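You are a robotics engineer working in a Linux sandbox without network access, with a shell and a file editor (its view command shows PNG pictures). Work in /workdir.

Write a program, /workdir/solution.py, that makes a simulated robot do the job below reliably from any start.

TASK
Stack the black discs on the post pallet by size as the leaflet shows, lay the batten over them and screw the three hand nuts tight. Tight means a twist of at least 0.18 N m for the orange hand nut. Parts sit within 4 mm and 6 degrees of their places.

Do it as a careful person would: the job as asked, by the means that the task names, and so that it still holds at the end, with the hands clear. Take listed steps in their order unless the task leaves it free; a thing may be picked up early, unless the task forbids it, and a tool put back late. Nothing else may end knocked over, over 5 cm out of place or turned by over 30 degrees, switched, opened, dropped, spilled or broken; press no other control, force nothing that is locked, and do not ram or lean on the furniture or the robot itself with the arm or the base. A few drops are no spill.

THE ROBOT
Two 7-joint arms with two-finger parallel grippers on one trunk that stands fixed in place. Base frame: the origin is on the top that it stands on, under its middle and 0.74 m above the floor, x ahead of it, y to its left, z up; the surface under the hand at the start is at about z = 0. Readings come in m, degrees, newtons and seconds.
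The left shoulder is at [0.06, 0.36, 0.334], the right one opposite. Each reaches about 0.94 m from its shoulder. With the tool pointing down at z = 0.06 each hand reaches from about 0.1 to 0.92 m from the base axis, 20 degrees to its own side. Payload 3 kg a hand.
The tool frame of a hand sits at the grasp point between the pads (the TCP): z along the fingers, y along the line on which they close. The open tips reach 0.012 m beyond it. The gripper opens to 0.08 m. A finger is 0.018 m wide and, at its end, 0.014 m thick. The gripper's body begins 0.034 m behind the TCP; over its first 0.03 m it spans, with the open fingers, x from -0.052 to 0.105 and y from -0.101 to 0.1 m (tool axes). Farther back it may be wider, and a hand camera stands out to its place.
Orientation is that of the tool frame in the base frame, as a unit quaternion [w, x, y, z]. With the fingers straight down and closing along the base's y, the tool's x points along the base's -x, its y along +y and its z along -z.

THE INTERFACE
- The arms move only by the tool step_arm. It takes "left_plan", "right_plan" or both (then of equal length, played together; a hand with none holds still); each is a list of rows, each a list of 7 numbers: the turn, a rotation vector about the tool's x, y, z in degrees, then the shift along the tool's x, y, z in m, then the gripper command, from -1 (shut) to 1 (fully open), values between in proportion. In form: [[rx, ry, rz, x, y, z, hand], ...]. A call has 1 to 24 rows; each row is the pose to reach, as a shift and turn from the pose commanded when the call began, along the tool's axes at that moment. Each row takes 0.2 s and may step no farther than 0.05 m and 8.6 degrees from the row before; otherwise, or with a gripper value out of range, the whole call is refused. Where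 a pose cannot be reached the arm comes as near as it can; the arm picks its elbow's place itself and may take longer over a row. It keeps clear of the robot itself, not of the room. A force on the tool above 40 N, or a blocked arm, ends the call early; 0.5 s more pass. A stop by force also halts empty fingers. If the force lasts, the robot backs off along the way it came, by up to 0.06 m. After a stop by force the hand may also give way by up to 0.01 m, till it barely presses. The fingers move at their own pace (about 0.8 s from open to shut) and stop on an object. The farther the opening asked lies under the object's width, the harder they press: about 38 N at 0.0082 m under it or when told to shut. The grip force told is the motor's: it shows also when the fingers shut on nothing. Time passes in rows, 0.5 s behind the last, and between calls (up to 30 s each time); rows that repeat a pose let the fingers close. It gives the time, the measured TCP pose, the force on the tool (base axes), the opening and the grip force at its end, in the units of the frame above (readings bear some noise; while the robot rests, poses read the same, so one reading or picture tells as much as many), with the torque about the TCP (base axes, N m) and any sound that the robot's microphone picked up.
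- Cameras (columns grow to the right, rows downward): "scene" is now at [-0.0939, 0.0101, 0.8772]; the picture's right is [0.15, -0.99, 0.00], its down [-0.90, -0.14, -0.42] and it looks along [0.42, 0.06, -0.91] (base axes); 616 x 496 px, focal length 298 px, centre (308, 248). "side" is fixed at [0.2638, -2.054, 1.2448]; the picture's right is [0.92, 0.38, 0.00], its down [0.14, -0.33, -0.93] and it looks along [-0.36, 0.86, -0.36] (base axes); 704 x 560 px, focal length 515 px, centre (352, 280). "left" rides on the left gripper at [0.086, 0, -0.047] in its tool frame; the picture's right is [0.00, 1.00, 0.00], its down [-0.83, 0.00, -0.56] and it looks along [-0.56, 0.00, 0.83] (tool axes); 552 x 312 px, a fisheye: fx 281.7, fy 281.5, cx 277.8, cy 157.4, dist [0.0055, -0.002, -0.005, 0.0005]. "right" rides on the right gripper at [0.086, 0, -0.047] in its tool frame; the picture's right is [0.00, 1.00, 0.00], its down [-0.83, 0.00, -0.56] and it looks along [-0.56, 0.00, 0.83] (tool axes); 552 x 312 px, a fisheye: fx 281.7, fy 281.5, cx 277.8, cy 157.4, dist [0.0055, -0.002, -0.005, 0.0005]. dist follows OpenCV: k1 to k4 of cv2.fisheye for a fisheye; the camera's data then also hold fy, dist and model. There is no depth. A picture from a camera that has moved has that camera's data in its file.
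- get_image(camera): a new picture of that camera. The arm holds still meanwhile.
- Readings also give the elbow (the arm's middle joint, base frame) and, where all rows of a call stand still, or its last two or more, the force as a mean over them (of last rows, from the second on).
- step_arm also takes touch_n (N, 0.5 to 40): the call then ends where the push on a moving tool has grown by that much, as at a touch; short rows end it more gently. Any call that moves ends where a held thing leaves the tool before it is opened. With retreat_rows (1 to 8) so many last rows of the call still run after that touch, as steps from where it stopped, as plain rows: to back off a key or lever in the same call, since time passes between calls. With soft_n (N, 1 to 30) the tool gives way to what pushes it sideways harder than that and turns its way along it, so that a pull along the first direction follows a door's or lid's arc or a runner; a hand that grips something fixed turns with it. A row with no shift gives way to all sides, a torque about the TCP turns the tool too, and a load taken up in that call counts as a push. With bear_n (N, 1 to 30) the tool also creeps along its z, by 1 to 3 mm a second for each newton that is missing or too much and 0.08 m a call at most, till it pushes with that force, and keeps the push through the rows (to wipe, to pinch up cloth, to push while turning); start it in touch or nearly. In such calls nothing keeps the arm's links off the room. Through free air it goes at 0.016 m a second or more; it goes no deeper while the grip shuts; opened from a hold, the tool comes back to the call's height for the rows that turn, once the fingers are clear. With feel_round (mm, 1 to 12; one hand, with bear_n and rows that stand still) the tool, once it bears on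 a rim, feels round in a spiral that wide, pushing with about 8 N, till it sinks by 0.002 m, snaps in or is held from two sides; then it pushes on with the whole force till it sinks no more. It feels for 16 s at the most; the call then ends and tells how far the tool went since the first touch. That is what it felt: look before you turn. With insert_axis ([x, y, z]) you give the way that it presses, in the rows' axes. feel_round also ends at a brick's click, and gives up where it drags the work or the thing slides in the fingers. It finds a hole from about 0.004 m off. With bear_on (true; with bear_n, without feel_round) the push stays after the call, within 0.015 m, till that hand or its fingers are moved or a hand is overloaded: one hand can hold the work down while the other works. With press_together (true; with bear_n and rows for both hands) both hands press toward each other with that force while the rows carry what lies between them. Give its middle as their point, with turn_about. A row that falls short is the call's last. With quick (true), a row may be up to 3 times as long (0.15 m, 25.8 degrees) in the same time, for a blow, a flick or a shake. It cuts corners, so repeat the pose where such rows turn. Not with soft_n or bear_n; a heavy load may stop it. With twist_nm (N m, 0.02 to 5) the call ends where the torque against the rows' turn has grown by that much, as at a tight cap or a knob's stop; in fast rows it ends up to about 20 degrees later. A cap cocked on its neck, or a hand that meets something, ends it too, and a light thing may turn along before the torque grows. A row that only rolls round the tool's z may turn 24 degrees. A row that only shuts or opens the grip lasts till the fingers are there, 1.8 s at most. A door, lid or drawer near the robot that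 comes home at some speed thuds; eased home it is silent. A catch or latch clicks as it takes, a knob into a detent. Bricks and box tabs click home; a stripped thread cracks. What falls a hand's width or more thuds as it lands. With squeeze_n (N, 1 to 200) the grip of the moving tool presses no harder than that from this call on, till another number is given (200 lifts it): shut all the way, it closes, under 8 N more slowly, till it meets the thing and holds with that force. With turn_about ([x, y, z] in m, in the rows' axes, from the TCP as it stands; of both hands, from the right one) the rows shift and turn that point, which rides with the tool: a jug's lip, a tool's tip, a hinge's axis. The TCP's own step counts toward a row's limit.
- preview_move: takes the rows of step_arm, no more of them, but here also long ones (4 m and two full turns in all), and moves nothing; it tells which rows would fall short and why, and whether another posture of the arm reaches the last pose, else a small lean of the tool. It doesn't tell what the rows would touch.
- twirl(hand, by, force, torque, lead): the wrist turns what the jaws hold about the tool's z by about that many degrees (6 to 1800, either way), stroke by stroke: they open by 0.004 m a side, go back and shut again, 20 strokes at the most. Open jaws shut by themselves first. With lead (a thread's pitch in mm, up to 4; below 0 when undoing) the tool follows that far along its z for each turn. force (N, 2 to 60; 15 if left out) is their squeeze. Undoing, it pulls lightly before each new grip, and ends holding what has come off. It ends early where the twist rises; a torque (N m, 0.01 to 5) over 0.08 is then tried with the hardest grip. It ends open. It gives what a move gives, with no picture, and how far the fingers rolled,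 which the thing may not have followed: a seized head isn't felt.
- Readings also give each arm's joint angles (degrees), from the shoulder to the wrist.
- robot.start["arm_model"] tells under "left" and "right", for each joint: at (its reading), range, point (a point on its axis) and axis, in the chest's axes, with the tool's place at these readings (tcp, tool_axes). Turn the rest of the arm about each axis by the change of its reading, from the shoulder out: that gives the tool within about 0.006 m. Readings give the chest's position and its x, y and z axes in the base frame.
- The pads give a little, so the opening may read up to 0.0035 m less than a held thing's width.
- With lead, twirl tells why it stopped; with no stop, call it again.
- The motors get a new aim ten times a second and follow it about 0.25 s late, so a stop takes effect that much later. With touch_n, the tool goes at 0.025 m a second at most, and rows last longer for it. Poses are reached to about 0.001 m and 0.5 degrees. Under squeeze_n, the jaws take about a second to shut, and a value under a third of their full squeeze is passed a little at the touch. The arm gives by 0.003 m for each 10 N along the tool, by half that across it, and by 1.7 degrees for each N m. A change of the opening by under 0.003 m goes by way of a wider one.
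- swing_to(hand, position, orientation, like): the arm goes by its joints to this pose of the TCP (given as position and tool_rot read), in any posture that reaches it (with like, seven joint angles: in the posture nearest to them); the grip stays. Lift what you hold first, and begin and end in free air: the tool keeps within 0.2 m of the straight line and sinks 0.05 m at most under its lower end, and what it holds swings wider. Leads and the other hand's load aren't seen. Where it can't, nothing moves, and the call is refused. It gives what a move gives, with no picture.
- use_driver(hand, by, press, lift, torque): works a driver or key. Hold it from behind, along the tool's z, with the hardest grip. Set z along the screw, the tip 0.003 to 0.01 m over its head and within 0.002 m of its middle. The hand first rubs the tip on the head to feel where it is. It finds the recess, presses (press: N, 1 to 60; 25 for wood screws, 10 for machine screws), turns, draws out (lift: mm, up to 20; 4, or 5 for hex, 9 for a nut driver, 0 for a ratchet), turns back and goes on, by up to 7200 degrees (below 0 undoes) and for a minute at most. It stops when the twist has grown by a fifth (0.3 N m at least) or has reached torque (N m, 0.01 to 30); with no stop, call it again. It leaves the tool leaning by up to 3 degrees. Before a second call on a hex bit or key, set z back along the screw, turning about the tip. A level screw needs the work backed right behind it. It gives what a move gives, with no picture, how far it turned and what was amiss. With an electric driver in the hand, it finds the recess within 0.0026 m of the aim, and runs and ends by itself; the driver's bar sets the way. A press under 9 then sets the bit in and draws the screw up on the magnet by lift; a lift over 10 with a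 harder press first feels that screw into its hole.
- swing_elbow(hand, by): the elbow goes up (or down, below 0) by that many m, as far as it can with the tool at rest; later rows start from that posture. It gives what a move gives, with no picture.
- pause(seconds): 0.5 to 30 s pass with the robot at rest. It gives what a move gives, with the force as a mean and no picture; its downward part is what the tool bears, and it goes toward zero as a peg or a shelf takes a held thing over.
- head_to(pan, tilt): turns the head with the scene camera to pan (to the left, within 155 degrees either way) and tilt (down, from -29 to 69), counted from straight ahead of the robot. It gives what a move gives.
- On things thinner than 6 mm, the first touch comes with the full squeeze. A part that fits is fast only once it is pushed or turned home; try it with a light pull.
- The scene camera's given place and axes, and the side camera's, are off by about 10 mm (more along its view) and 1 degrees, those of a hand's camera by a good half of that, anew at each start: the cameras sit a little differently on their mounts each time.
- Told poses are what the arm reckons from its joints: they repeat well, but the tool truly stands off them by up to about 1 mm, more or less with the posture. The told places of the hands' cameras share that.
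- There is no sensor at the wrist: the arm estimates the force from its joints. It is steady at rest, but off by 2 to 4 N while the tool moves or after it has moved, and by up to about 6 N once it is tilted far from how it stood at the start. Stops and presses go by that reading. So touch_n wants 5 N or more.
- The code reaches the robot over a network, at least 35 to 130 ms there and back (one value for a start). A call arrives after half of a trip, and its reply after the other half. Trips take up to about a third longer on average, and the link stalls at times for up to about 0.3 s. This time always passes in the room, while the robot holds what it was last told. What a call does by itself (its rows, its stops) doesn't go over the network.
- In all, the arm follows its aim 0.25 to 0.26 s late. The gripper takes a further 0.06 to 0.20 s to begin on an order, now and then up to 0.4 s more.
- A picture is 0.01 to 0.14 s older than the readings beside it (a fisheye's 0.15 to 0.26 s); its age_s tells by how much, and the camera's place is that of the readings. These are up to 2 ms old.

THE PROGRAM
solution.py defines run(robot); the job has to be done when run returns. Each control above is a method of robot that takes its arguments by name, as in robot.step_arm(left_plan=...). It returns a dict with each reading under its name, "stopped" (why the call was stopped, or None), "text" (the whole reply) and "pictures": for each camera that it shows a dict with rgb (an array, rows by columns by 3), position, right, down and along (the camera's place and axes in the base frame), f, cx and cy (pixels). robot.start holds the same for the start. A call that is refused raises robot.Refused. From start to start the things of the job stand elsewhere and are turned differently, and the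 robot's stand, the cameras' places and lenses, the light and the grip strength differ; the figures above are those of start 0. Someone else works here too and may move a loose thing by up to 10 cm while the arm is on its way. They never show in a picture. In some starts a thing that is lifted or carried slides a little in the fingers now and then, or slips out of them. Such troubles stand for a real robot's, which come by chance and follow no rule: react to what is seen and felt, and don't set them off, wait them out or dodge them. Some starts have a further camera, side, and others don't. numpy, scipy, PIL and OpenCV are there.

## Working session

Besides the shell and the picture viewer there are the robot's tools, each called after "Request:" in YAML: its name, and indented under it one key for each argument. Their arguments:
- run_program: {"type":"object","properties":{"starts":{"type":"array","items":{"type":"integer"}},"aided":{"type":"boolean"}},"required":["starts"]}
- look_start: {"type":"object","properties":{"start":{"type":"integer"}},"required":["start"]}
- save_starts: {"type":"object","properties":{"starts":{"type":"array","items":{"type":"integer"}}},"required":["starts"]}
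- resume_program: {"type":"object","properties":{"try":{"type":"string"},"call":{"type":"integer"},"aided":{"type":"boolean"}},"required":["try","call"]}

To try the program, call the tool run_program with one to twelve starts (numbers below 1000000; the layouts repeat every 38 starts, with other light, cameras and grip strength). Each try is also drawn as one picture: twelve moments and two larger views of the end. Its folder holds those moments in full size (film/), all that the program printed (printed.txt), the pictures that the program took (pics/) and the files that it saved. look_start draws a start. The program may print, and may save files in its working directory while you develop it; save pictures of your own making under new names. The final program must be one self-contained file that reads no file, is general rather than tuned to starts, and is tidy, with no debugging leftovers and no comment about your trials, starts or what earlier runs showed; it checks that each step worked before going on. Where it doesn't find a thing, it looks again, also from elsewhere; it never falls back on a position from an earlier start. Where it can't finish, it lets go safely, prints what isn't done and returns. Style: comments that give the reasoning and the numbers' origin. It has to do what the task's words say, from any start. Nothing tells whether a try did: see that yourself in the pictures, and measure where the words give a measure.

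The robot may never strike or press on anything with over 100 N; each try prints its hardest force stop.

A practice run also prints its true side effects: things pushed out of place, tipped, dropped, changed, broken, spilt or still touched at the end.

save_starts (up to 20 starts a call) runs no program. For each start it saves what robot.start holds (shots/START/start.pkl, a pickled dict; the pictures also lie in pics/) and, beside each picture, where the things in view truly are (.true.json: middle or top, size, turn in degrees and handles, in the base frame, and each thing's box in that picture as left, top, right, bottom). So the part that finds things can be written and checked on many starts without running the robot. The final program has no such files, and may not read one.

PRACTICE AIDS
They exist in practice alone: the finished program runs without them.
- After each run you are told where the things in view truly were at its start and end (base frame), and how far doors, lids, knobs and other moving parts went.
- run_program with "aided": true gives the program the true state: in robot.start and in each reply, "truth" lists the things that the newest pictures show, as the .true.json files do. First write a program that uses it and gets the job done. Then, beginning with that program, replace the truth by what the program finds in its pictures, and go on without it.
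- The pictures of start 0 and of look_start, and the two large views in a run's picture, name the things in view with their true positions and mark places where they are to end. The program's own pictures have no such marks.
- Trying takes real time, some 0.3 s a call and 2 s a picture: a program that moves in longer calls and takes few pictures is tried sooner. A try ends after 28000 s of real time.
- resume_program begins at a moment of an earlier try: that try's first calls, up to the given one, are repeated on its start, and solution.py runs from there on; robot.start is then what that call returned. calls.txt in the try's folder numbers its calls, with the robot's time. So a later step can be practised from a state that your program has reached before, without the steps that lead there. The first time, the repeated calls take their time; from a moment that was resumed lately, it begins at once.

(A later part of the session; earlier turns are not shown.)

View /workdir/v/m.png

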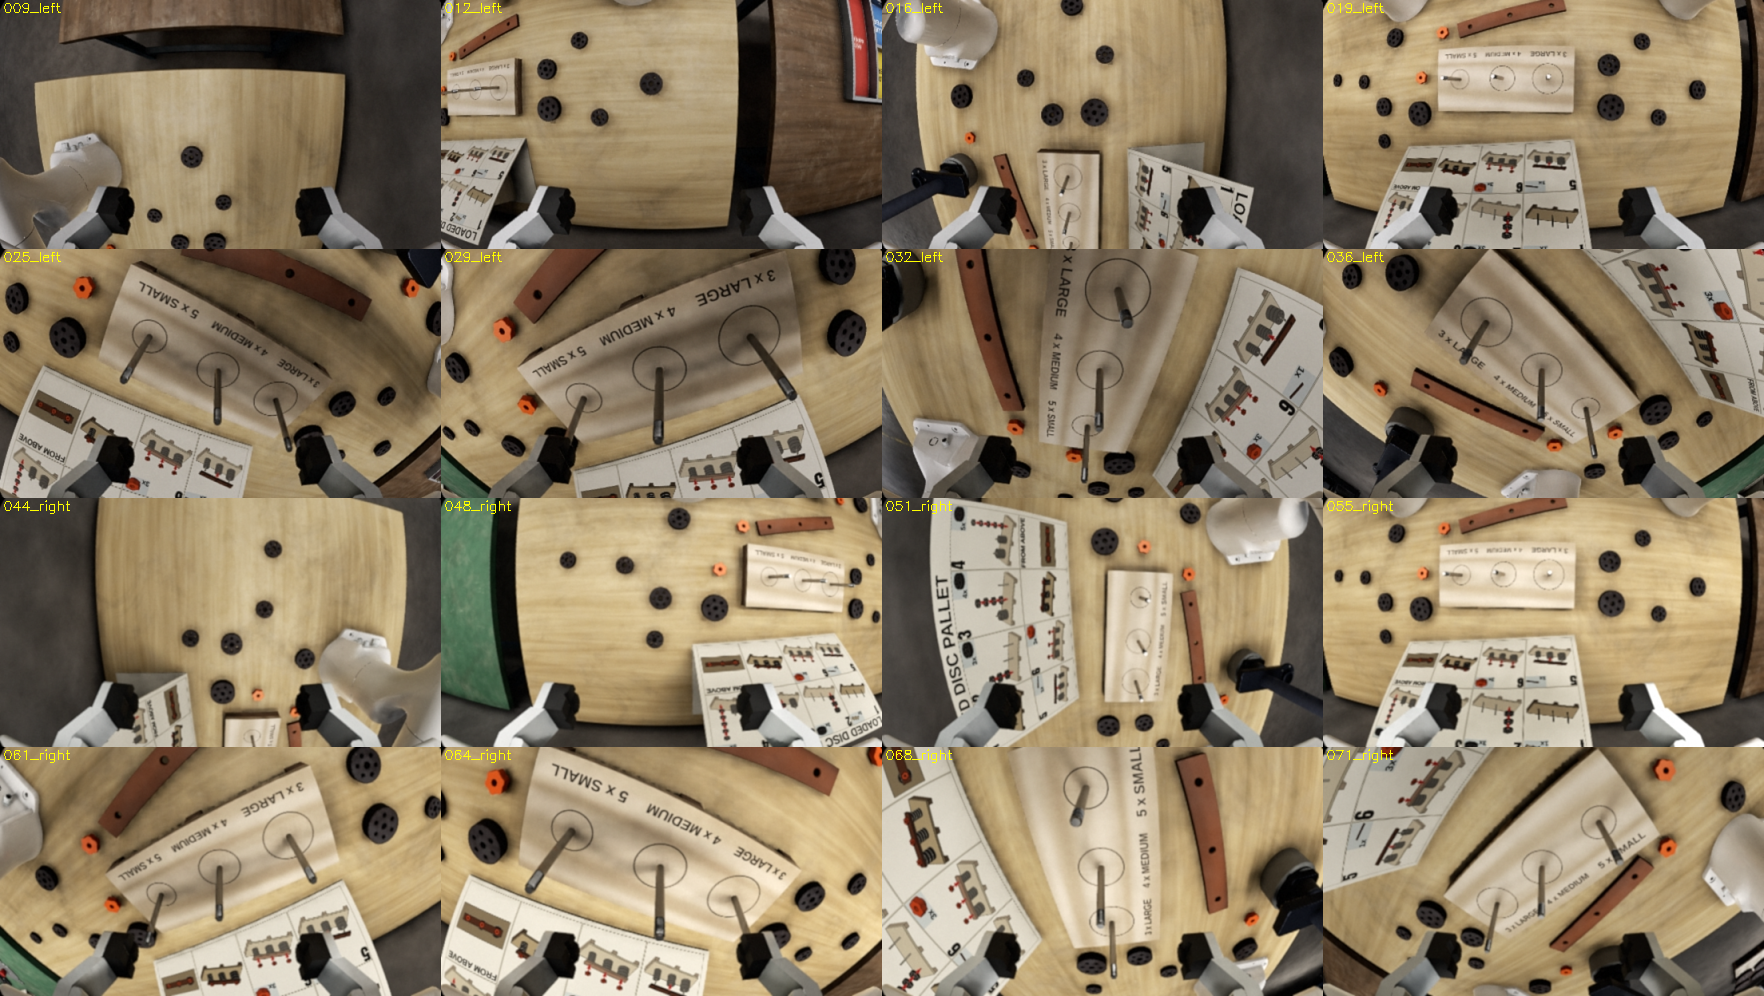

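Request:
run_program:
  starts: [0,1,2,3,4,5,6,7,8,10,11,12]
  aided: true

```text
start 0: the program ran to its end; ended at 82 s after 64 calls; force stops 0; side effects: none; picture: runs/007_start0/film.png
truly, at the start (base frame, m): post pallet middle [0.418, 0.099, 0.062], turned -82.0 degrees; large black disc middle [0.195, 0.408, 0.01], turned -44.0 degrees; large black disc middle [0.281, -0.154, 0.01], turned -141.0 degrees; large black disc middle [0.49, 0.328, 0.01], turned 36.0 degrees; medium black disc middle [0.361, -0.318, 0.008], turned -3.0 degrees; medium black disc middle [0.359, 0.372, 0.008], turned -158.0 degrees; medium black disc middle [0.528, -0.234, 0.008], turned 81.0 degrees; medium black disc middle [0.387, 0.571, 0.008], turned -15.0 degrees; small black disc middle [0.28, 0.507, 0.006], turned -12.0 degrees; small black disc middle [0.387, -0.192, 0.006], turned 93.0 degrees; small black disc middle [0.52, -0.124, 0.006], turned -114.0 degrees; small black disc middle [0.421, 0.449, 0.006], turned 146.0 degrees; small black disc middle [0.413, -0.417, 0.006], turned 137.0 degrees; clamp batten middle [0.182, 0.078, 0.006], turned -19.0 degrees; orange hand nut middle [0.161, -0.024, 0.008], turned -89.0 degrees; orange hand nut middle [0.246, -0.061, 0.008], turned 72.0 degrees
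truly, at the end (base frame, m): post pallet middle [0.418, 0.099, 0.062], turned -82.0 degrees; large black disc middle [0.195, 0.408, 0.01], turned -44.0 degrees; large black disc middle [0.281, -0.154, 0.01], turned -141.0 degrees; large black disc middle [0.49, 0.328, 0.01], turned 36.0 degrees; medium black disc middle [0.361, -0.318, 0.008], turned -3.0 degrees; medium black disc middle [0.359, 0.372, 0.008], turned -158.0 degrees; medium black disc middle [0.528, -0.234, 0.008], turned 81.0 degrees; medium black disc middle [0.387, 0.571, 0.008], turned -15.0 degrees; small black disc middle [0.28, 0.507, 0.006], turned -12.0 degrees; small black disc middle [0.387, -0.192, 0.006], turned 93.0 degrees; small black disc middle [0.52, -0.124, 0.006], turned -114.0 degrees; small black disc middle [0.421, 0.449, 0.006], turned 146.0 degrees; small black disc middle [0.413, -0.417, 0.006], turned 137.0 degrees; clamp batten middle [0.182, 0.078, 0.006], turned -19.0 degrees; orange hand nut middle [0.161, -0.024, 0.008], turned -89.0 degrees; orange hand nut middle [0.246, -0.061, 0.008], turned 72.0 degrees

start 1: the program ran to its end; ended at 86 s after 64 calls; force stops 0; side effects: none; picture: runs/007_start1/film.png
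truly, at the start (base frame, m): post pallet middle [0.365, -0.002, 0.062], turned -85.0 degrees; large black disc middle [0.127, 0.227, 0.01], turned -127.0 degrees; large black disc middle [0.395, -0.278, 0.01], turned 71.0 degrees; large black disc middle [0.52, 0.164, 0.01], turned -96.0 degrees; medium black disc middle [0.29, -0.225, 0.008], turned -122.0 degrees; medium black disc middle [0.427, 0.234, 0.008], turned 37.0 degrees; medium black disc middle [0.522, -0.326, 0.008], turned -167.0 degrees; small black disc middle [0.291, 0.282, 0.006], turned 150.0 degrees; small black disc middle [0.311, -0.346, 0.006], turned 3.0 degrees; small black disc middle [0.528, -0.161, 0.006], turned -104.0 degrees; small black disc middle [0.399, 0.367, 0.006], turned -97.0 degrees; small black disc middle [0.519, -0.487, 0.006], turned -172.0 degrees; clamp batten middle [0.139, 0.005, 0.006], turned 84.0 degrees; orange hand nut middle [0.207, -0.161, 0.008], turned 75.0 degrees; orange hand nut middle [0.086, -0.186, 0.008], turned -60.0 degrees; orange hand nut middle [0.268, 0.201, 0.008], turned 143.0 degrees
truly, at the end (base frame, m): post pallet middle [0.365, -0.002, 0.062], turned -85.0 degrees; large black disc middle [0.127, 0.227, 0.01], turned -127.0 degrees; large black disc middle [0.395, -0.278, 0.01], turned 71.0 degrees; large black disc middle [0.52, 0.164, 0.01], turned -96.0 degrees; medium black disc middle [0.29, -0.225, 0.008], turned -122.0 degrees; medium black disc middle [0.427, 0.234, 0.008], turned 37.0 degrees; medium black disc middle [0.522, -0.326, 0.008], turned -167.0 degrees; medium black disc middle [0.315, 0.393, 0.008], turned 73.0 degrees; small black disc middle [0.291, 0.282, 0.006], turned 150.0 degrees; small black disc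 middle [0.311, -0.346, 0.006], turned 3.0 degrees; small black disc middle [0.528, -0.161, 0.006], turned -104.0 degrees; small black disc middle [0.399, 0.367, 0.006], turned -97.0 degrees; small black disc middle [0.519, -0.487, 0.006], turned -172.0 degrees; clamp batten middle [0.139, 0.005, 0.006], turned 84.0 degrees; orange hand nut middle [0.207, -0.161, 0.008], turned 75.0 degrees; orange hand nut middle [0.086, -0.186, 0.008], turned -60.0 degrees

start 2: the program ran to its end; ended at 87 s after 64 calls; force stops 0; side effects: none; picture: runs/007_start2/film.png
truly, at the start (base frame, m): post pallet middle [0.417, 0.097, 0.062], turned -76.0 degrees; large black disc middle [0.251, 0.439, 0.01], turned -72.0 degrees; large black disc middle [0.383, -0.125, 0.01], turned 85.0 degrees; large black disc middle [0.488, 0.332, 0.01], turned -73.0 degrees; medium black disc middle [0.272, -0.13, 0.008], turned 8.0 degrees; medium black disc middle [0.363, 0.345, 0.008], turned 75.0 degrees; medium black disc middle [0.555, -0.199, 0.008], turned 79.0 degrees; small black disc middle [0.415, 0.469, 0.006], turned 34.0 degrees; small black disc middle [0.212, -0.225, 0.006], turned 80.0 degrees; small black disc middle [0.469, -0.118, 0.006], turned -121.0 degrees; small black disc middle [0.594, 0.417, 0.006], turned -104.0 degrees; small black disc middle [0.401, -0.269, 0.006], turned -99.0 degrees; clamp batten middle [0.158, 0.166, 0.006], turned 48.0 degrees; orange hand nut middle [0.248, -0.031, 0.008], turned 84.0 degrees; orange hand nut middle [0.287, -0.208, 0.008], turned 163.0 degrees; leaflet middle [0.673, 0.12, 0.133], turned -90.0 degrees
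truly, at the end (base frame, m): post pallet middle [0.417, 0.097, 0.062], turned -76.0 degrees; large black disc middle [0.251, 0.439, 0.01], turned -72.0 degrees; large black disc middle [0.383, -0.125, 0.01], turned 85.0 degrees; large black disc middle [0.488, 0.332, 0.01], turned -73.0 degrees; medium black disc middle [0.272, -0.13, 0.008], turned 8.0 degrees; medium black disc middle [0.363, 0.345, 0.008], turned 75.0 degrees; medium black disc middle [0.555, -0.199, 0.008], turned 79.0 degrees; medium black disc middle [0.256, 0.584, 0.008], turned -5.0 degrees; small black disc middle [0.415, 0.469, 0.006], turned 34.0 degrees; small black disc middle [0.212, -0.225, 0.006], turned 80.0 degrees; small black disc middle [0.469, -0.118, 0.006], turned -121.0 degrees; small black disc middle [0.594, 0.417, 0.006], turned -104.0 degrees; small black disc middle [0.401, -0.269, 0.006], turned -99.0 degrees; clamp batten middle [0.158, 0.166, 0.006], turned 48.0 degrees; orange hand nut middle [0.248, -0.031, 0.008], turned 84.0 degrees; orange hand nut middle [0.287, -0.208, 0.008], turned 163.0 degrees

start 3: the program ran to its end; ended at 84 s after 64 calls; force stops 0; side effects: none; picture: runs/007_start3/film.png
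truly, at the start (base frame, m): post pallet middle [0.38, 0.1, 0.062], turned -90.0 degrees; large black disc middle [0.372, -0.144, 0.01], turned -43.0 degrees; large black disc middle [0.509, 0.256, 0.01], turned 91.0 degrees; medium black disc middle [0.242, -0.208, 0.008], turned 62.0 degrees; medium black disc middle [0.419, 0.314, 0.008], turned 157.0 degrees; medium black disc middle [0.551, -0.219, 0.008], turned 107.0 degrees; small black disc middle [0.402, 0.411, 0.006], turned -179.0 degrees; small black disc middle [0.443, -0.24, 0.006], turned -132.0 degrees; small black disc middle [0.47, -0.143, 0.006], turned 3.0 degrees; small black disc middle [0.469, 0.458, 0.006], turned 158.0 degrees; small black disc middle [0.364, -0.422, 0.006], turned 60.0 degrees; clamp batten middle [0.145, 0.111, 0.006], turned -107.0 degrees; orange hand nut middle [0.268, -0.088, 0.008], turned -107.0 degrees; leaflet middle [0.659, 0.065, 0.133], turned -89.0 degrees
truly, at the end (base frame, m): post pallet middle [0.38, 0.1, 0.062], turned -90.0 degrees; large black disc middle [0.247, 0.312, 0.01], turned 102.0 degrees; large black disc middle [0.372, -0.144, 0.01], turned -43.0 degrees; large black disc middle [0.509, 0.256, 0.01], turned 91.0 degrees; medium black disc middle [0.242, -0.208, 0.008], turned 62.0 degrees; medium black disc middle [0.419, 0.314, 0.008], turned 157.0 degrees; medium black disc middle [0.551, -0.219, 0.008], turned 107.0 degrees; medium black disc middle [0.291, 0.464, 0.008], turned -30.0 degrees; small black disc middle [0.402, 0.411, 0.006], turned -179.0 degrees; small black disc middle [0.443, -0.24, 0.006], turned -132.0 degrees; small black disc middle [0.47, -0.143, 0.006], turned 3.0 degrees; small black disc middle [0.469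, 0.458, 0.006], turned 158.0 degrees; small black disc middle [0.364, -0.422, 0.006], turned 60.0 degrees; clamp batten middle [0.145, 0.111, 0.006], turned -107.0 degrees; orange hand nut middle [0.268, -0.088, 0.008], turned -107.0 degrees; orange hand nut middle [0.16, -0.048, 0.008], turned 2.0 degrees

start 4: the program ran to its end; ended at 85 s after 64 calls; force stops 0; side effects: none; picture: runs/007_start4/film.png
truly, at the start (base frame, m): post pallet middle [0.376, 0.121, 0.062], turned -90.0 degrees; large black disc middle [0.288, 0.502, 0.01], turned -113.0 degrees; large black disc middle [0.391, -0.137, 0.01], turned -148.0 degrees; large black disc middle [0.473, 0.352, 0.01], turned 171.0 degrees; medium black disc middle [0.168, -0.175, 0.008], turned 21.0 degrees; medium black disc middle [0.392, 0.331, 0.008], turned 163.0 degrees; medium black disc middle [0.543, -0.235, 0.008], turned 25.0 degrees; medium black disc middle [0.396, 0.559, 0.008], turned 110.0 degrees; small black disc middle [0.371, 0.431, 0.006], turned 110.0 degrees; small black disc middle [0.387, -0.225, 0.006], turned -126.0 degrees; small black disc middle [0.492, -0.147, 0.006], turned -167.0 degrees; small black disc middle [0.573, 0.422, 0.006], turned -19.0 degrees; small black disc middle [0.239, -0.261, 0.006], turned -68.0 degrees; clamp batten middle [0.227, 0.167, 0.006], turned -73.0 degrees; orange hand nut middle [0.253, -0.076, 0.008], turned 35.0 degrees; orange hand nut middle [0.313, -0.093, 0.008], turned 155.0 degrees
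truly, at the end (base frame, m): post pallet middle [0.376, 0.121, 0.062], turned -90.0 degrees; large black disc middle [0.288, 0.502, 0.01], turned -113.0 degrees; large black disc middle [0.391, -0.137, 0.01], turned -148.0 degrees; large black disc middle [0.473, 0.352, 0.01], turned 171.0 degrees; medium black disc middle [0.168, -0.175, 0.008], turned 21.0 degrees; medium black disc middle [0.392, 0.331, 0.008], turned 163.0 degrees; medium black disc middle [0.543, -0.235, 0.008], turned 25.0 degrees; medium black disc middle [0.396, 0.559, 0.008], turned 110.0 degrees; small black disc middle [0.371, 0.431, 0.006], turned 110.0 degrees; small black disc middle [0.387, -0.225, 0.006], turned -126.0 degrees; small black disc middle [0.492, -0.147, 0.006], turned -167.0 degrees; small black disc middle [0.573, 0.422, 0.006], turned -19.0 degrees; small black disc middle [0.239, -0.261, 0.006], turned -68.0 degrees; clamp batten middle [0.227, 0.167, 0.006], turned -73.0 degrees; orange hand nut middle [0.253, -0.076, 0.008], turned 35.0 degrees; orange hand nut middle [0.313, -0.093, 0.008], turned 155.0 degrees

start 5: the program ran to its end; ended at 82 s after 64 calls; force stops 0; side effects: none; picture: runs/007_start5/film.png
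truly, at the start (base frame, m): post pallet middle [0.456, -0.022, 0.062], turned -88.0 degrees; large black disc middle [0.374, -0.245, 0.01], turned -30.0 degrees; large black disc middle [0.627, 0.262, 0.01], turned -14.0 degrees; medium black disc middle [0.357, -0.414, 0.008], turned -179.0 degrees; medium black disc middle [0.449, 0.211, 0.008], turned 101.0 degrees; medium black disc middle [0.525, -0.36, 0.008], turned 62.0 degrees; medium black disc middle [0.466, 0.536, 0.008], turned -176.0 degrees; small black disc middle [0.418, 0.313, 0.006], turned 102.0 degrees; small black disc middle [0.275, -0.364, 0.006], turned -145.0 degrees; small black disc middle [0.521, -0.258, 0.006], turned 88.0 degrees; small black disc middle [0.505, 0.423, 0.006], turned 80.0 degrees; small black disc middle [0.232, -0.51, 0.006], turned 151.0 degrees; clamp batten middle [0.275, 0.03, 0.006], turned -103.0 degrees; orange hand nut middle [0.237, -0.164, 0.008], turned 4.0 degrees; orange hand nut middle [0.253, -0.257, 0.008], turned 21.0 degrees; leaflet middle [0.661, -0.002, 0.133], turned -90.0 degrees
truly, at the end (base frame, m): post pallet middle [0.456, -0.022, 0.062], turned -88.0 degrees; large black disc middle [0.173, 0.246, 0.01], turned -140.0 degrees; large black disc middle [0.374, -0.245, 0.01], turned -30.0 degrees; large black disc middle [0.627, 0.262, 0.01], turned -14.0 degrees; medium black disc middle [0.357, -0.414, 0.008], turned -179.0 degrees; medium black disc middle [0.449, 0.211, 0.008], turned 101.0 degrees; medium black disc middle [0.525, -0.36, 0.008], turned 62.0 degrees; small black disc middle [0.418, 0.313, 0.006], turned 102.0 degrees; small black disc middle [0.275, -0.364, 0.006], turned -145.0 degrees; small black disc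 middle [0.521, -0.258, 0.006], turned 88.0 degrees; small black disc middle [0.232, -0.51, 0.006], turned 151.0 degrees; clamp batten middle [0.275, 0.03, 0.006], turned -103.0 degrees; orange hand nut middle [0.237, -0.164, 0.008], turned 4.0 degrees; orange hand nut middle [0.253, -0.257, 0.008], turned 21.0 degrees; orange hand nut middle [0.135, 0.117, 0.008], turned 41.0 degrees

start 6: the program ran to its end; ended at 83 s after 64 calls; force stops 0; side effects: none; picture: runs/007_start6/film.png
truly, at the start (base frame, m): post pallet middle [0.42, 0.095, 0.062], turned -109.0 degrees; large black disc middle [0.241, 0.438, 0.01], turned -15.0 degrees; large black disc middle [0.343, -0.162, 0.01], turned -32.0 degrees; large black disc middle [0.468, 0.343, 0.01], turned 40.0 degrees; medium black disc middle [0.175, -0.219, 0.008], turned 92.0 degrees; medium black disc middle [0.369, 0.319, 0.008], turned 139.0 degrees; medium black disc middle [0.479, -0.265, 0.008], turned 39.0 degrees; medium black disc middle [0.331, 0.519, 0.008], turned -132.0 degrees; small black disc middle [0.47, 0.46, 0.006], turned 61.0 degrees; small black disc middle [0.385, -0.279, 0.006], turned 104.0 degrees; small black disc middle [0.438, -0.165, 0.006], turned -133.0 degrees; small black disc middle [0.556, 0.467, 0.006], turned 141.0 degrees; small black disc middle [0.255, -0.373, 0.006], turned -47.0 degrees; clamp batten middle [0.146, 0.175, 0.006], turned 45.0 degrees; orange hand nut middle [0.194, -0.033, 0.008], turned 96.0 degrees; orange hand nut middle [0.237, -0.117, 0.008], turned 134.0 degrees
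truly, at the end (base frame, m): post pallet middle [0.42, 0.095, 0.062], turned -109.0 degrees; large black disc middle [0.241, 0.438, 0.01], turned -15.0 degrees; large black disc middle [0.343, -0.162, 0.01], turned -32.0 degrees; large black disc middle [0.468, 0.343, 0.01], turned 40.0 degrees; medium black disc middle [0.175, -0.219, 0.008], turned 92.0 degrees; medium black disc middle [0.369, 0.319, 0.008], turned 139.0 degrees; medium black disc middle [0.479, -0.265, 0.008], turned 39.0 degrees; medium black disc middle [0.331, 0.519, 0.008], turned -132.0 degrees; small black disc middle [0.47, 0.46, 0.006], turned 61.0 degrees; small black disc middle [0.385, -0.279, 0.006], turned 104.0 degrees; small black disc middle [0.438, -0.165, 0.006], turned -133.0 degrees; small black disc middle [0.556, 0.467, 0.006], turned 141.0 degrees; small black disc middle [0.255, -0.373, 0.006], turned -47.0 degrees; clamp batten middle [0.146, 0.175, 0.006], turned 45.0 degrees; orange hand nut middle [0.194, -0.033, 0.008], turned 96.0 degrees; orange hand nut middle [0.237, -0.117, 0.008], turned 134.0 degrees

start 7: the program ran to its end; ended at 85 s after 64 calls; force stops 0; side effects: none; picture: runs/007_start7/film.png
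truly, at the start (base frame, m): post pallet middle [0.395, 0.137, 0.062], turned -88.0 degrees; large black disc middle [0.314, 0.53, 0.01], turned 76.0 degrees; large black disc middle [0.374, -0.079, 0.01], turned 124.0 degrees; large black disc middle [0.55, 0.33, 0.01], turned -144.0 degrees; medium black disc middle [0.21, -0.141, 0.008], turned -160.0 degrees; medium black disc middle [0.442, 0.375, 0.008], turned 138.0 degrees; medium black disc middle [0.482, -0.203, 0.008], turned -79.0 degrees; medium black disc middle [0.332, 0.631, 0.008], turned -145.0 degrees; small black disc middle [0.407, 0.534, 0.006], turned 169.0 degrees; small black disc middle [0.392, -0.215, 0.006], turned -99.0 degrees; small black disc middle [0.49, -0.09, 0.006], turned 0.0 degrees; small black disc middle [0.593, 0.42, 0.006], turned -123.0 degrees; small black disc middle [0.298, -0.23, 0.006], turned 3.0 degrees; clamp batten middle [0.209, 0.146, 0.006], turned -88.0 degrees; orange hand nut middle [0.252, -0.052, 0.008], turned -147.0 degrees; orange hand nut middle [0.155, -0.028, 0.008], turned -72.0 degrees
truly, at the end (base frame, m): post pallet middle [0.395, 0.137, 0.062], turned -88.0 degrees; large black disc middle [0.314, 0.53, 0.01], turned 76.0 degrees; large black disc middle [0.374, -0.079, 0.01], turned 124.0 degrees; large black disc middle [0.55, 0.33, 0.01], turned -144.0 degrees; medium black disc middle [0.21, -0.141, 0.008], turned -160.0 degrees; medium black disc middle [0.442, 0.375, 0.008], turned 138.0 degrees; medium black disc middle [0.482, -0.203, 0.008], turned -79.0 degrees; medium black disc middle [0.332, 0.631, 0.008], turned -145.0 degrees; small black disc middle [0.407, 0.534, 0.006], turned 169.0 degrees; small black disc middle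 [0.392, -0.215, 0.006], turned -99.0 degrees; small black disc middle [0.49, -0.09, 0.006], turned 0.0 degrees; small black disc middle [0.593, 0.42, 0.006], turned -123.0 degrees; small black disc middle [0.298, -0.23, 0.006], turned 3.0 degrees; clamp batten middle [0.209, 0.146, 0.006], turned -88.0 degrees; orange hand nut middle [0.252, -0.052, 0.008], turned -147.0 degrees; orange hand nut middle [0.155, -0.028, 0.008], turned -72.0 degrees

start 8: the program ran to its end; ended at 83 s after 64 calls; force stops 0; side effects: none; picture: runs/007_start8/film.png
truly, at the start (base frame, m): post pallet middle [0.423, 0.092, 0.062], turned -89.0 degrees; large black disc middle [0.243, 0.409, 0.01], turned -45.0 degrees; large black disc middle [0.376, -0.132, 0.01], turned 114.0 degrees; large black disc middle [0.486, 0.381, 0.01], turned 129.0 degrees; medium black disc middle [0.136, -0.192, 0.008], turned -39.0 degrees; medium black disc middle [0.344, 0.357, 0.008], turned -69.0 degrees; medium black disc middle [0.564, -0.182, 0.008], turned -93.0 degrees; medium black disc middle [0.403, 0.567, 0.008], turned 58.0 degrees; small black disc middle [0.361, 0.49, 0.006], turned -177.0 degrees; small black disc middle [0.305, -0.226, 0.006], turned 131.0 degrees; small black disc middle [0.47, -0.146, 0.006], turned -154.0 degrees; small black disc middle [0.497, 0.496, 0.006], turned -175.0 degrees; small black disc middle [0.457, -0.298, 0.006], turned -159.0 degrees; clamp batten middle [0.154, 0.152, 0.006], turned -167.0 degrees; orange hand nut middle [0.263, -0.023, 0.008], turned 84.0 degrees; orange hand nut middle [0.298, -0.138, 0.008], turned 65.0 degrees
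truly, at the end (base frame, m): post pallet middle [0.423, 0.092, 0.062], turned -89.0 degrees; large black disc middle [0.243, 0.409, 0.01], turned -45.0 degrees; large black disc middle [0.376, -0.132, 0.01], turned 114.0 degrees; large black disc middle [0.486, 0.381, 0.01], turned 129.0 degrees; medium black disc middle [0.136, -0.192, 0.008], turned -39.0 degrees; medium black disc middle [0.344, 0.357, 0.008], turned -69.0 degrees; medium black disc middle [0.564, -0.182, 0.008], turned -93.0 degrees; medium black disc middle [0.403, 0.567, 0.008], turned 58.0 degrees; small black disc middle [0.361, 0.49, 0.006], turned -177.0 degrees; small black disc middle [0.305, -0.226, 0.006], turned 131.0 degrees; small black disc middle [0.47, -0.146, 0.006], turned -154.0 degrees; small black disc middle [0.497, 0.496, 0.006], turned -175.0 degrees; small black disc middle [0.457, -0.298, 0.006], turned -159.0 degrees; clamp batten middle [0.154, 0.152, 0.006], turned -167.0 degrees; orange hand nut middle [0.263, -0.023, 0.008], turned 84.0 degrees; orange hand nut middle [0.298, -0.138, 0.008], turned 65.0 degrees

start 10: the program ran to its end; ended at 84 s after 64 calls; force stops 0; side effects: none; picture: runs/007_start10/film.png
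truly, at the start (base frame, m): post pallet middle [0.402, -0.179, 0.062], turned -88.0 degrees; large black disc middle [0.13, 0.053, 0.01], turned -93.0 degrees; large black disc middle [0.35, -0.388, 0.01], turned 14.0 degrees; large black disc middle [0.461, 0.063, 0.01], turned 126.0 degrees; medium black disc middle [0.187, -0.457, 0.008], turned -68.0 degrees; medium black disc middle [0.27, 0.018, 0.008], turned -172.0 degrees; medium black disc middle [0.454, -0.56, 0.008], turned -58.0 degrees; medium black disc middle [0.291, 0.275, 0.008], turned 130.0 degrees; small black disc middle [0.277, 0.131, 0.006], turned -96.0 degrees; small black disc middle [0.321, -0.538, 0.006], turned 165.0 degrees; small black disc middle [0.475, -0.37, 0.006], turned 3.0 degrees; small black disc middle [0.476, 0.173, 0.006], turned -101.0 degrees; small black disc middle [0.203, -0.646, 0.006], turned -116.0 degrees; clamp batten middle [0.26, -0.226, 0.006], turned -92.0 degrees; orange hand nut middle [0.161, -0.255, 0.008], turned 163.0 degrees; orange hand nut middle [0.259, -0.462, 0.008], turned -162.0 degrees
truly, at the end (base frame, m): post pallet middle [0.402, -0.179, 0.062], turned -88.0 degrees; large black disc middle [0.13, 0.053, 0.01], turned -93.0 degrees; large black disc middle [0.35, -0.388, 0.01], turned 14.0 degrees; large black disc middle [0.461, 0.063, 0.01], turned 126.0 degrees; medium black disc middle [0.187, -0.457, 0.008], turned -68.0 degrees; medium black disc middle [0.27, 0.018, 0.008], turned -172.0 degrees; medium black disc middle [0.454, -0.56, 0.008], turned -58.0 degrees; medium black disc middle [0.291, 0.275, 0.008], turned 130.0 degrees; small black disc middle [0.277, 0.131, 0.006], turned -96.0 degrees; small black disc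 middle [0.321, -0.538, 0.006], turned 165.0 degrees; small black disc middle [0.475, -0.37, 0.006], turned 3.0 degrees; small black disc middle [0.476, 0.173, 0.006], turned -101.0 degrees; small black disc middle [0.203, -0.646, 0.006], turned -116.0 degrees; clamp batten middle [0.26, -0.226, 0.006], turned -92.0 degrees; orange hand nut middle [0.161, -0.255, 0.008], turned 163.0 degrees; orange hand nut middle [0.259, -0.462, 0.008], turned -162.0 degrees

start 11: the program ran to its end; ended at 82 s after 64 calls; force stops 0; side effects: none; picture: runs/007_start11/film.png
truly, at the start (base frame, m): post pallet middle [0.364, 0.013, 0.062], turned -96.0 degrees; large black disc middle [0.105, 0.212, 0.01], turned 133.0 degrees; large black disc middle [0.366, -0.207, 0.01], turned 53.0 degrees; large black disc middle [0.452, 0.235, 0.01], turned 124.0 degrees; medium black disc middle [0.193, -0.217, 0.008], turned -178.0 degrees; medium black disc middle [0.357, 0.302, 0.008], turned 78.0 degrees; medium black disc middle [0.435, -0.358, 0.008], turned 131.0 degrees; medium black disc middle [0.378, 0.486, 0.008], turned -111.0 degrees; small black disc middle [0.389, 0.378, 0.006], turned 179.0 degrees; small black disc middle [0.241, -0.29, 0.006], turned -124.0 degrees; small black disc middle [0.482, -0.215, 0.006], turned -77.0 degrees; small black disc middle [0.501, 0.341, 0.006], turned -142.0 degrees; small black disc middle [0.377, -0.455, 0.006], turned 14.0 degrees; clamp batten middle [0.208, 0.11, 0.006], turned 92.0 degrees; orange hand nut middle [0.214, -0.088, 0.008], turned -14.0 degrees; orange hand nut middle [0.187, -0.145, 0.008], turned -27.0 degrees
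truly, at the end (base frame, m): post pallet middle [0.364, 0.013, 0.062], turned -96.0 degrees; large black disc middle [0.105, 0.212, 0.01], turned 133.0 degrees; large black disc middle [0.366, -0.207, 0.01], turned 53.0 degrees; large black disc middle [0.452, 0.235, 0.01], turned 124.0 degrees; medium black disc middle [0.193, -0.217, 0.008], turned -178.0 degrees; medium black disc middle [0.357, 0.302, 0.008], turned 78.0 degrees; medium black disc middle [0.435, -0.358, 0.008], turned 131.0 degrees; medium black disc middle [0.378, 0.486, 0.008], turned -111.0 degrees; small black disc middle [0.389, 0.378, 0.006], turned 179.0 degrees; small black disc middle [0.241, -0.29, 0.006], turned -124.0 degrees; small black disc middle [0.482, -0.215, 0.006], turned -77.0 degrees; small black disc middle [0.501, 0.341, 0.006], turned -142.0 degrees; small black disc middle [0.377, -0.455, 0.006], turned 14.0 degrees; clamp batten middle [0.208, 0.11, 0.006], turned 92.0 degrees; orange hand nut middle [0.214, -0.088, 0.008], turned -14.0 degrees; orange hand nut middle [0.187, -0.145, 0.008], turned -27.0 degrees

start 12: the program ran to its end; ended at 79 s after 56 calls; force stops 0; side effects: none; picture: runs/007_start12/film.png
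truly, at the start (base frame, m): post pallet middle [0.28, 0.2, 0.062], turned -90.0 degrees; large black disc middle [0.218, -0.014, 0.01], turned -98.0 degrees; large black disc middle [0.435, 0.403, 0.01], turned -175.0 degrees; medium black disc middle [0.208, -0.181, 0.008], turned -12.0 degrees; medium black disc middle [0.316, 0.449, 0.008], turned 107.0 degrees; medium black disc middle [0.372, -0.226, 0.008], turned 22.0 degrees; medium black disc middle [0.374, 0.667, 0.008], turned -43.0 degrees; small black disc middle [0.397, -0.097, 0.006], turned 62.0 degrees; small black disc middle [0.352, -0.026, 0.006], turned -91.0 degrees; small black disc middle [0.415, 0.584, 0.006], turned -141.0 degrees; small black disc middle [0.309, -0.11, 0.006], turned -146.0 degrees; clamp batten middle [0.031, 0.198, 0.006], turned -10.0 degrees; orange hand nut middle [0.077, 0.122, 0.008], turned -114.0 degrees; orange hand nut middle [0.07, 0.061, 0.008], turned 98.0 degrees; leaflet middle [0.552, 0.142, 0.133], turned -90.0 degrees
truly, at the end (base frame, m): post pallet middle [0.28, 0.2, 0.062], turned -90.0 degrees; large black disc middle [0.095, 0.629, 0.01], turned -115.0 degrees; large black disc middle [0.218, -0.014, 0.01], turned -98.0 degrees; large black disc middle [0.435, 0.403, 0.01], turned -175.0 degrees; medium black disc middle [0.208, -0.181, 0.008], turned -12.0 degrees; medium black disc middle [0.316, 0.449, 0.008], turned 107.0 degrees; medium black disc middle [0.372, -0.226, 0.008], turned 22.0 degrees; medium black disc middle [0.374, 0.667, 0.008], turned -43.0 degrees; small black disc middle [0.193, 0.569, 0.006], turned -16.0 degrees; small black disc middle [0.397, -0.097, 0.006], turned 62.0 degrees; small black disc middle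 [0.352, -0.026, 0.006], turned -91.0 degrees; small black disc middle [0.415, 0.584, 0.006], turned -141.0 degrees; small black disc middle [0.309, -0.11, 0.006], turned -146.0 degrees; clamp batten middle [0.031, 0.198, 0.006], turned -10.0 degrees; orange hand nut middle [0.077, 0.122, 0.008], turned -114.0 degrees; orange hand nut middle [0.07, 0.061, 0.008], turned 98.0 degrees
```

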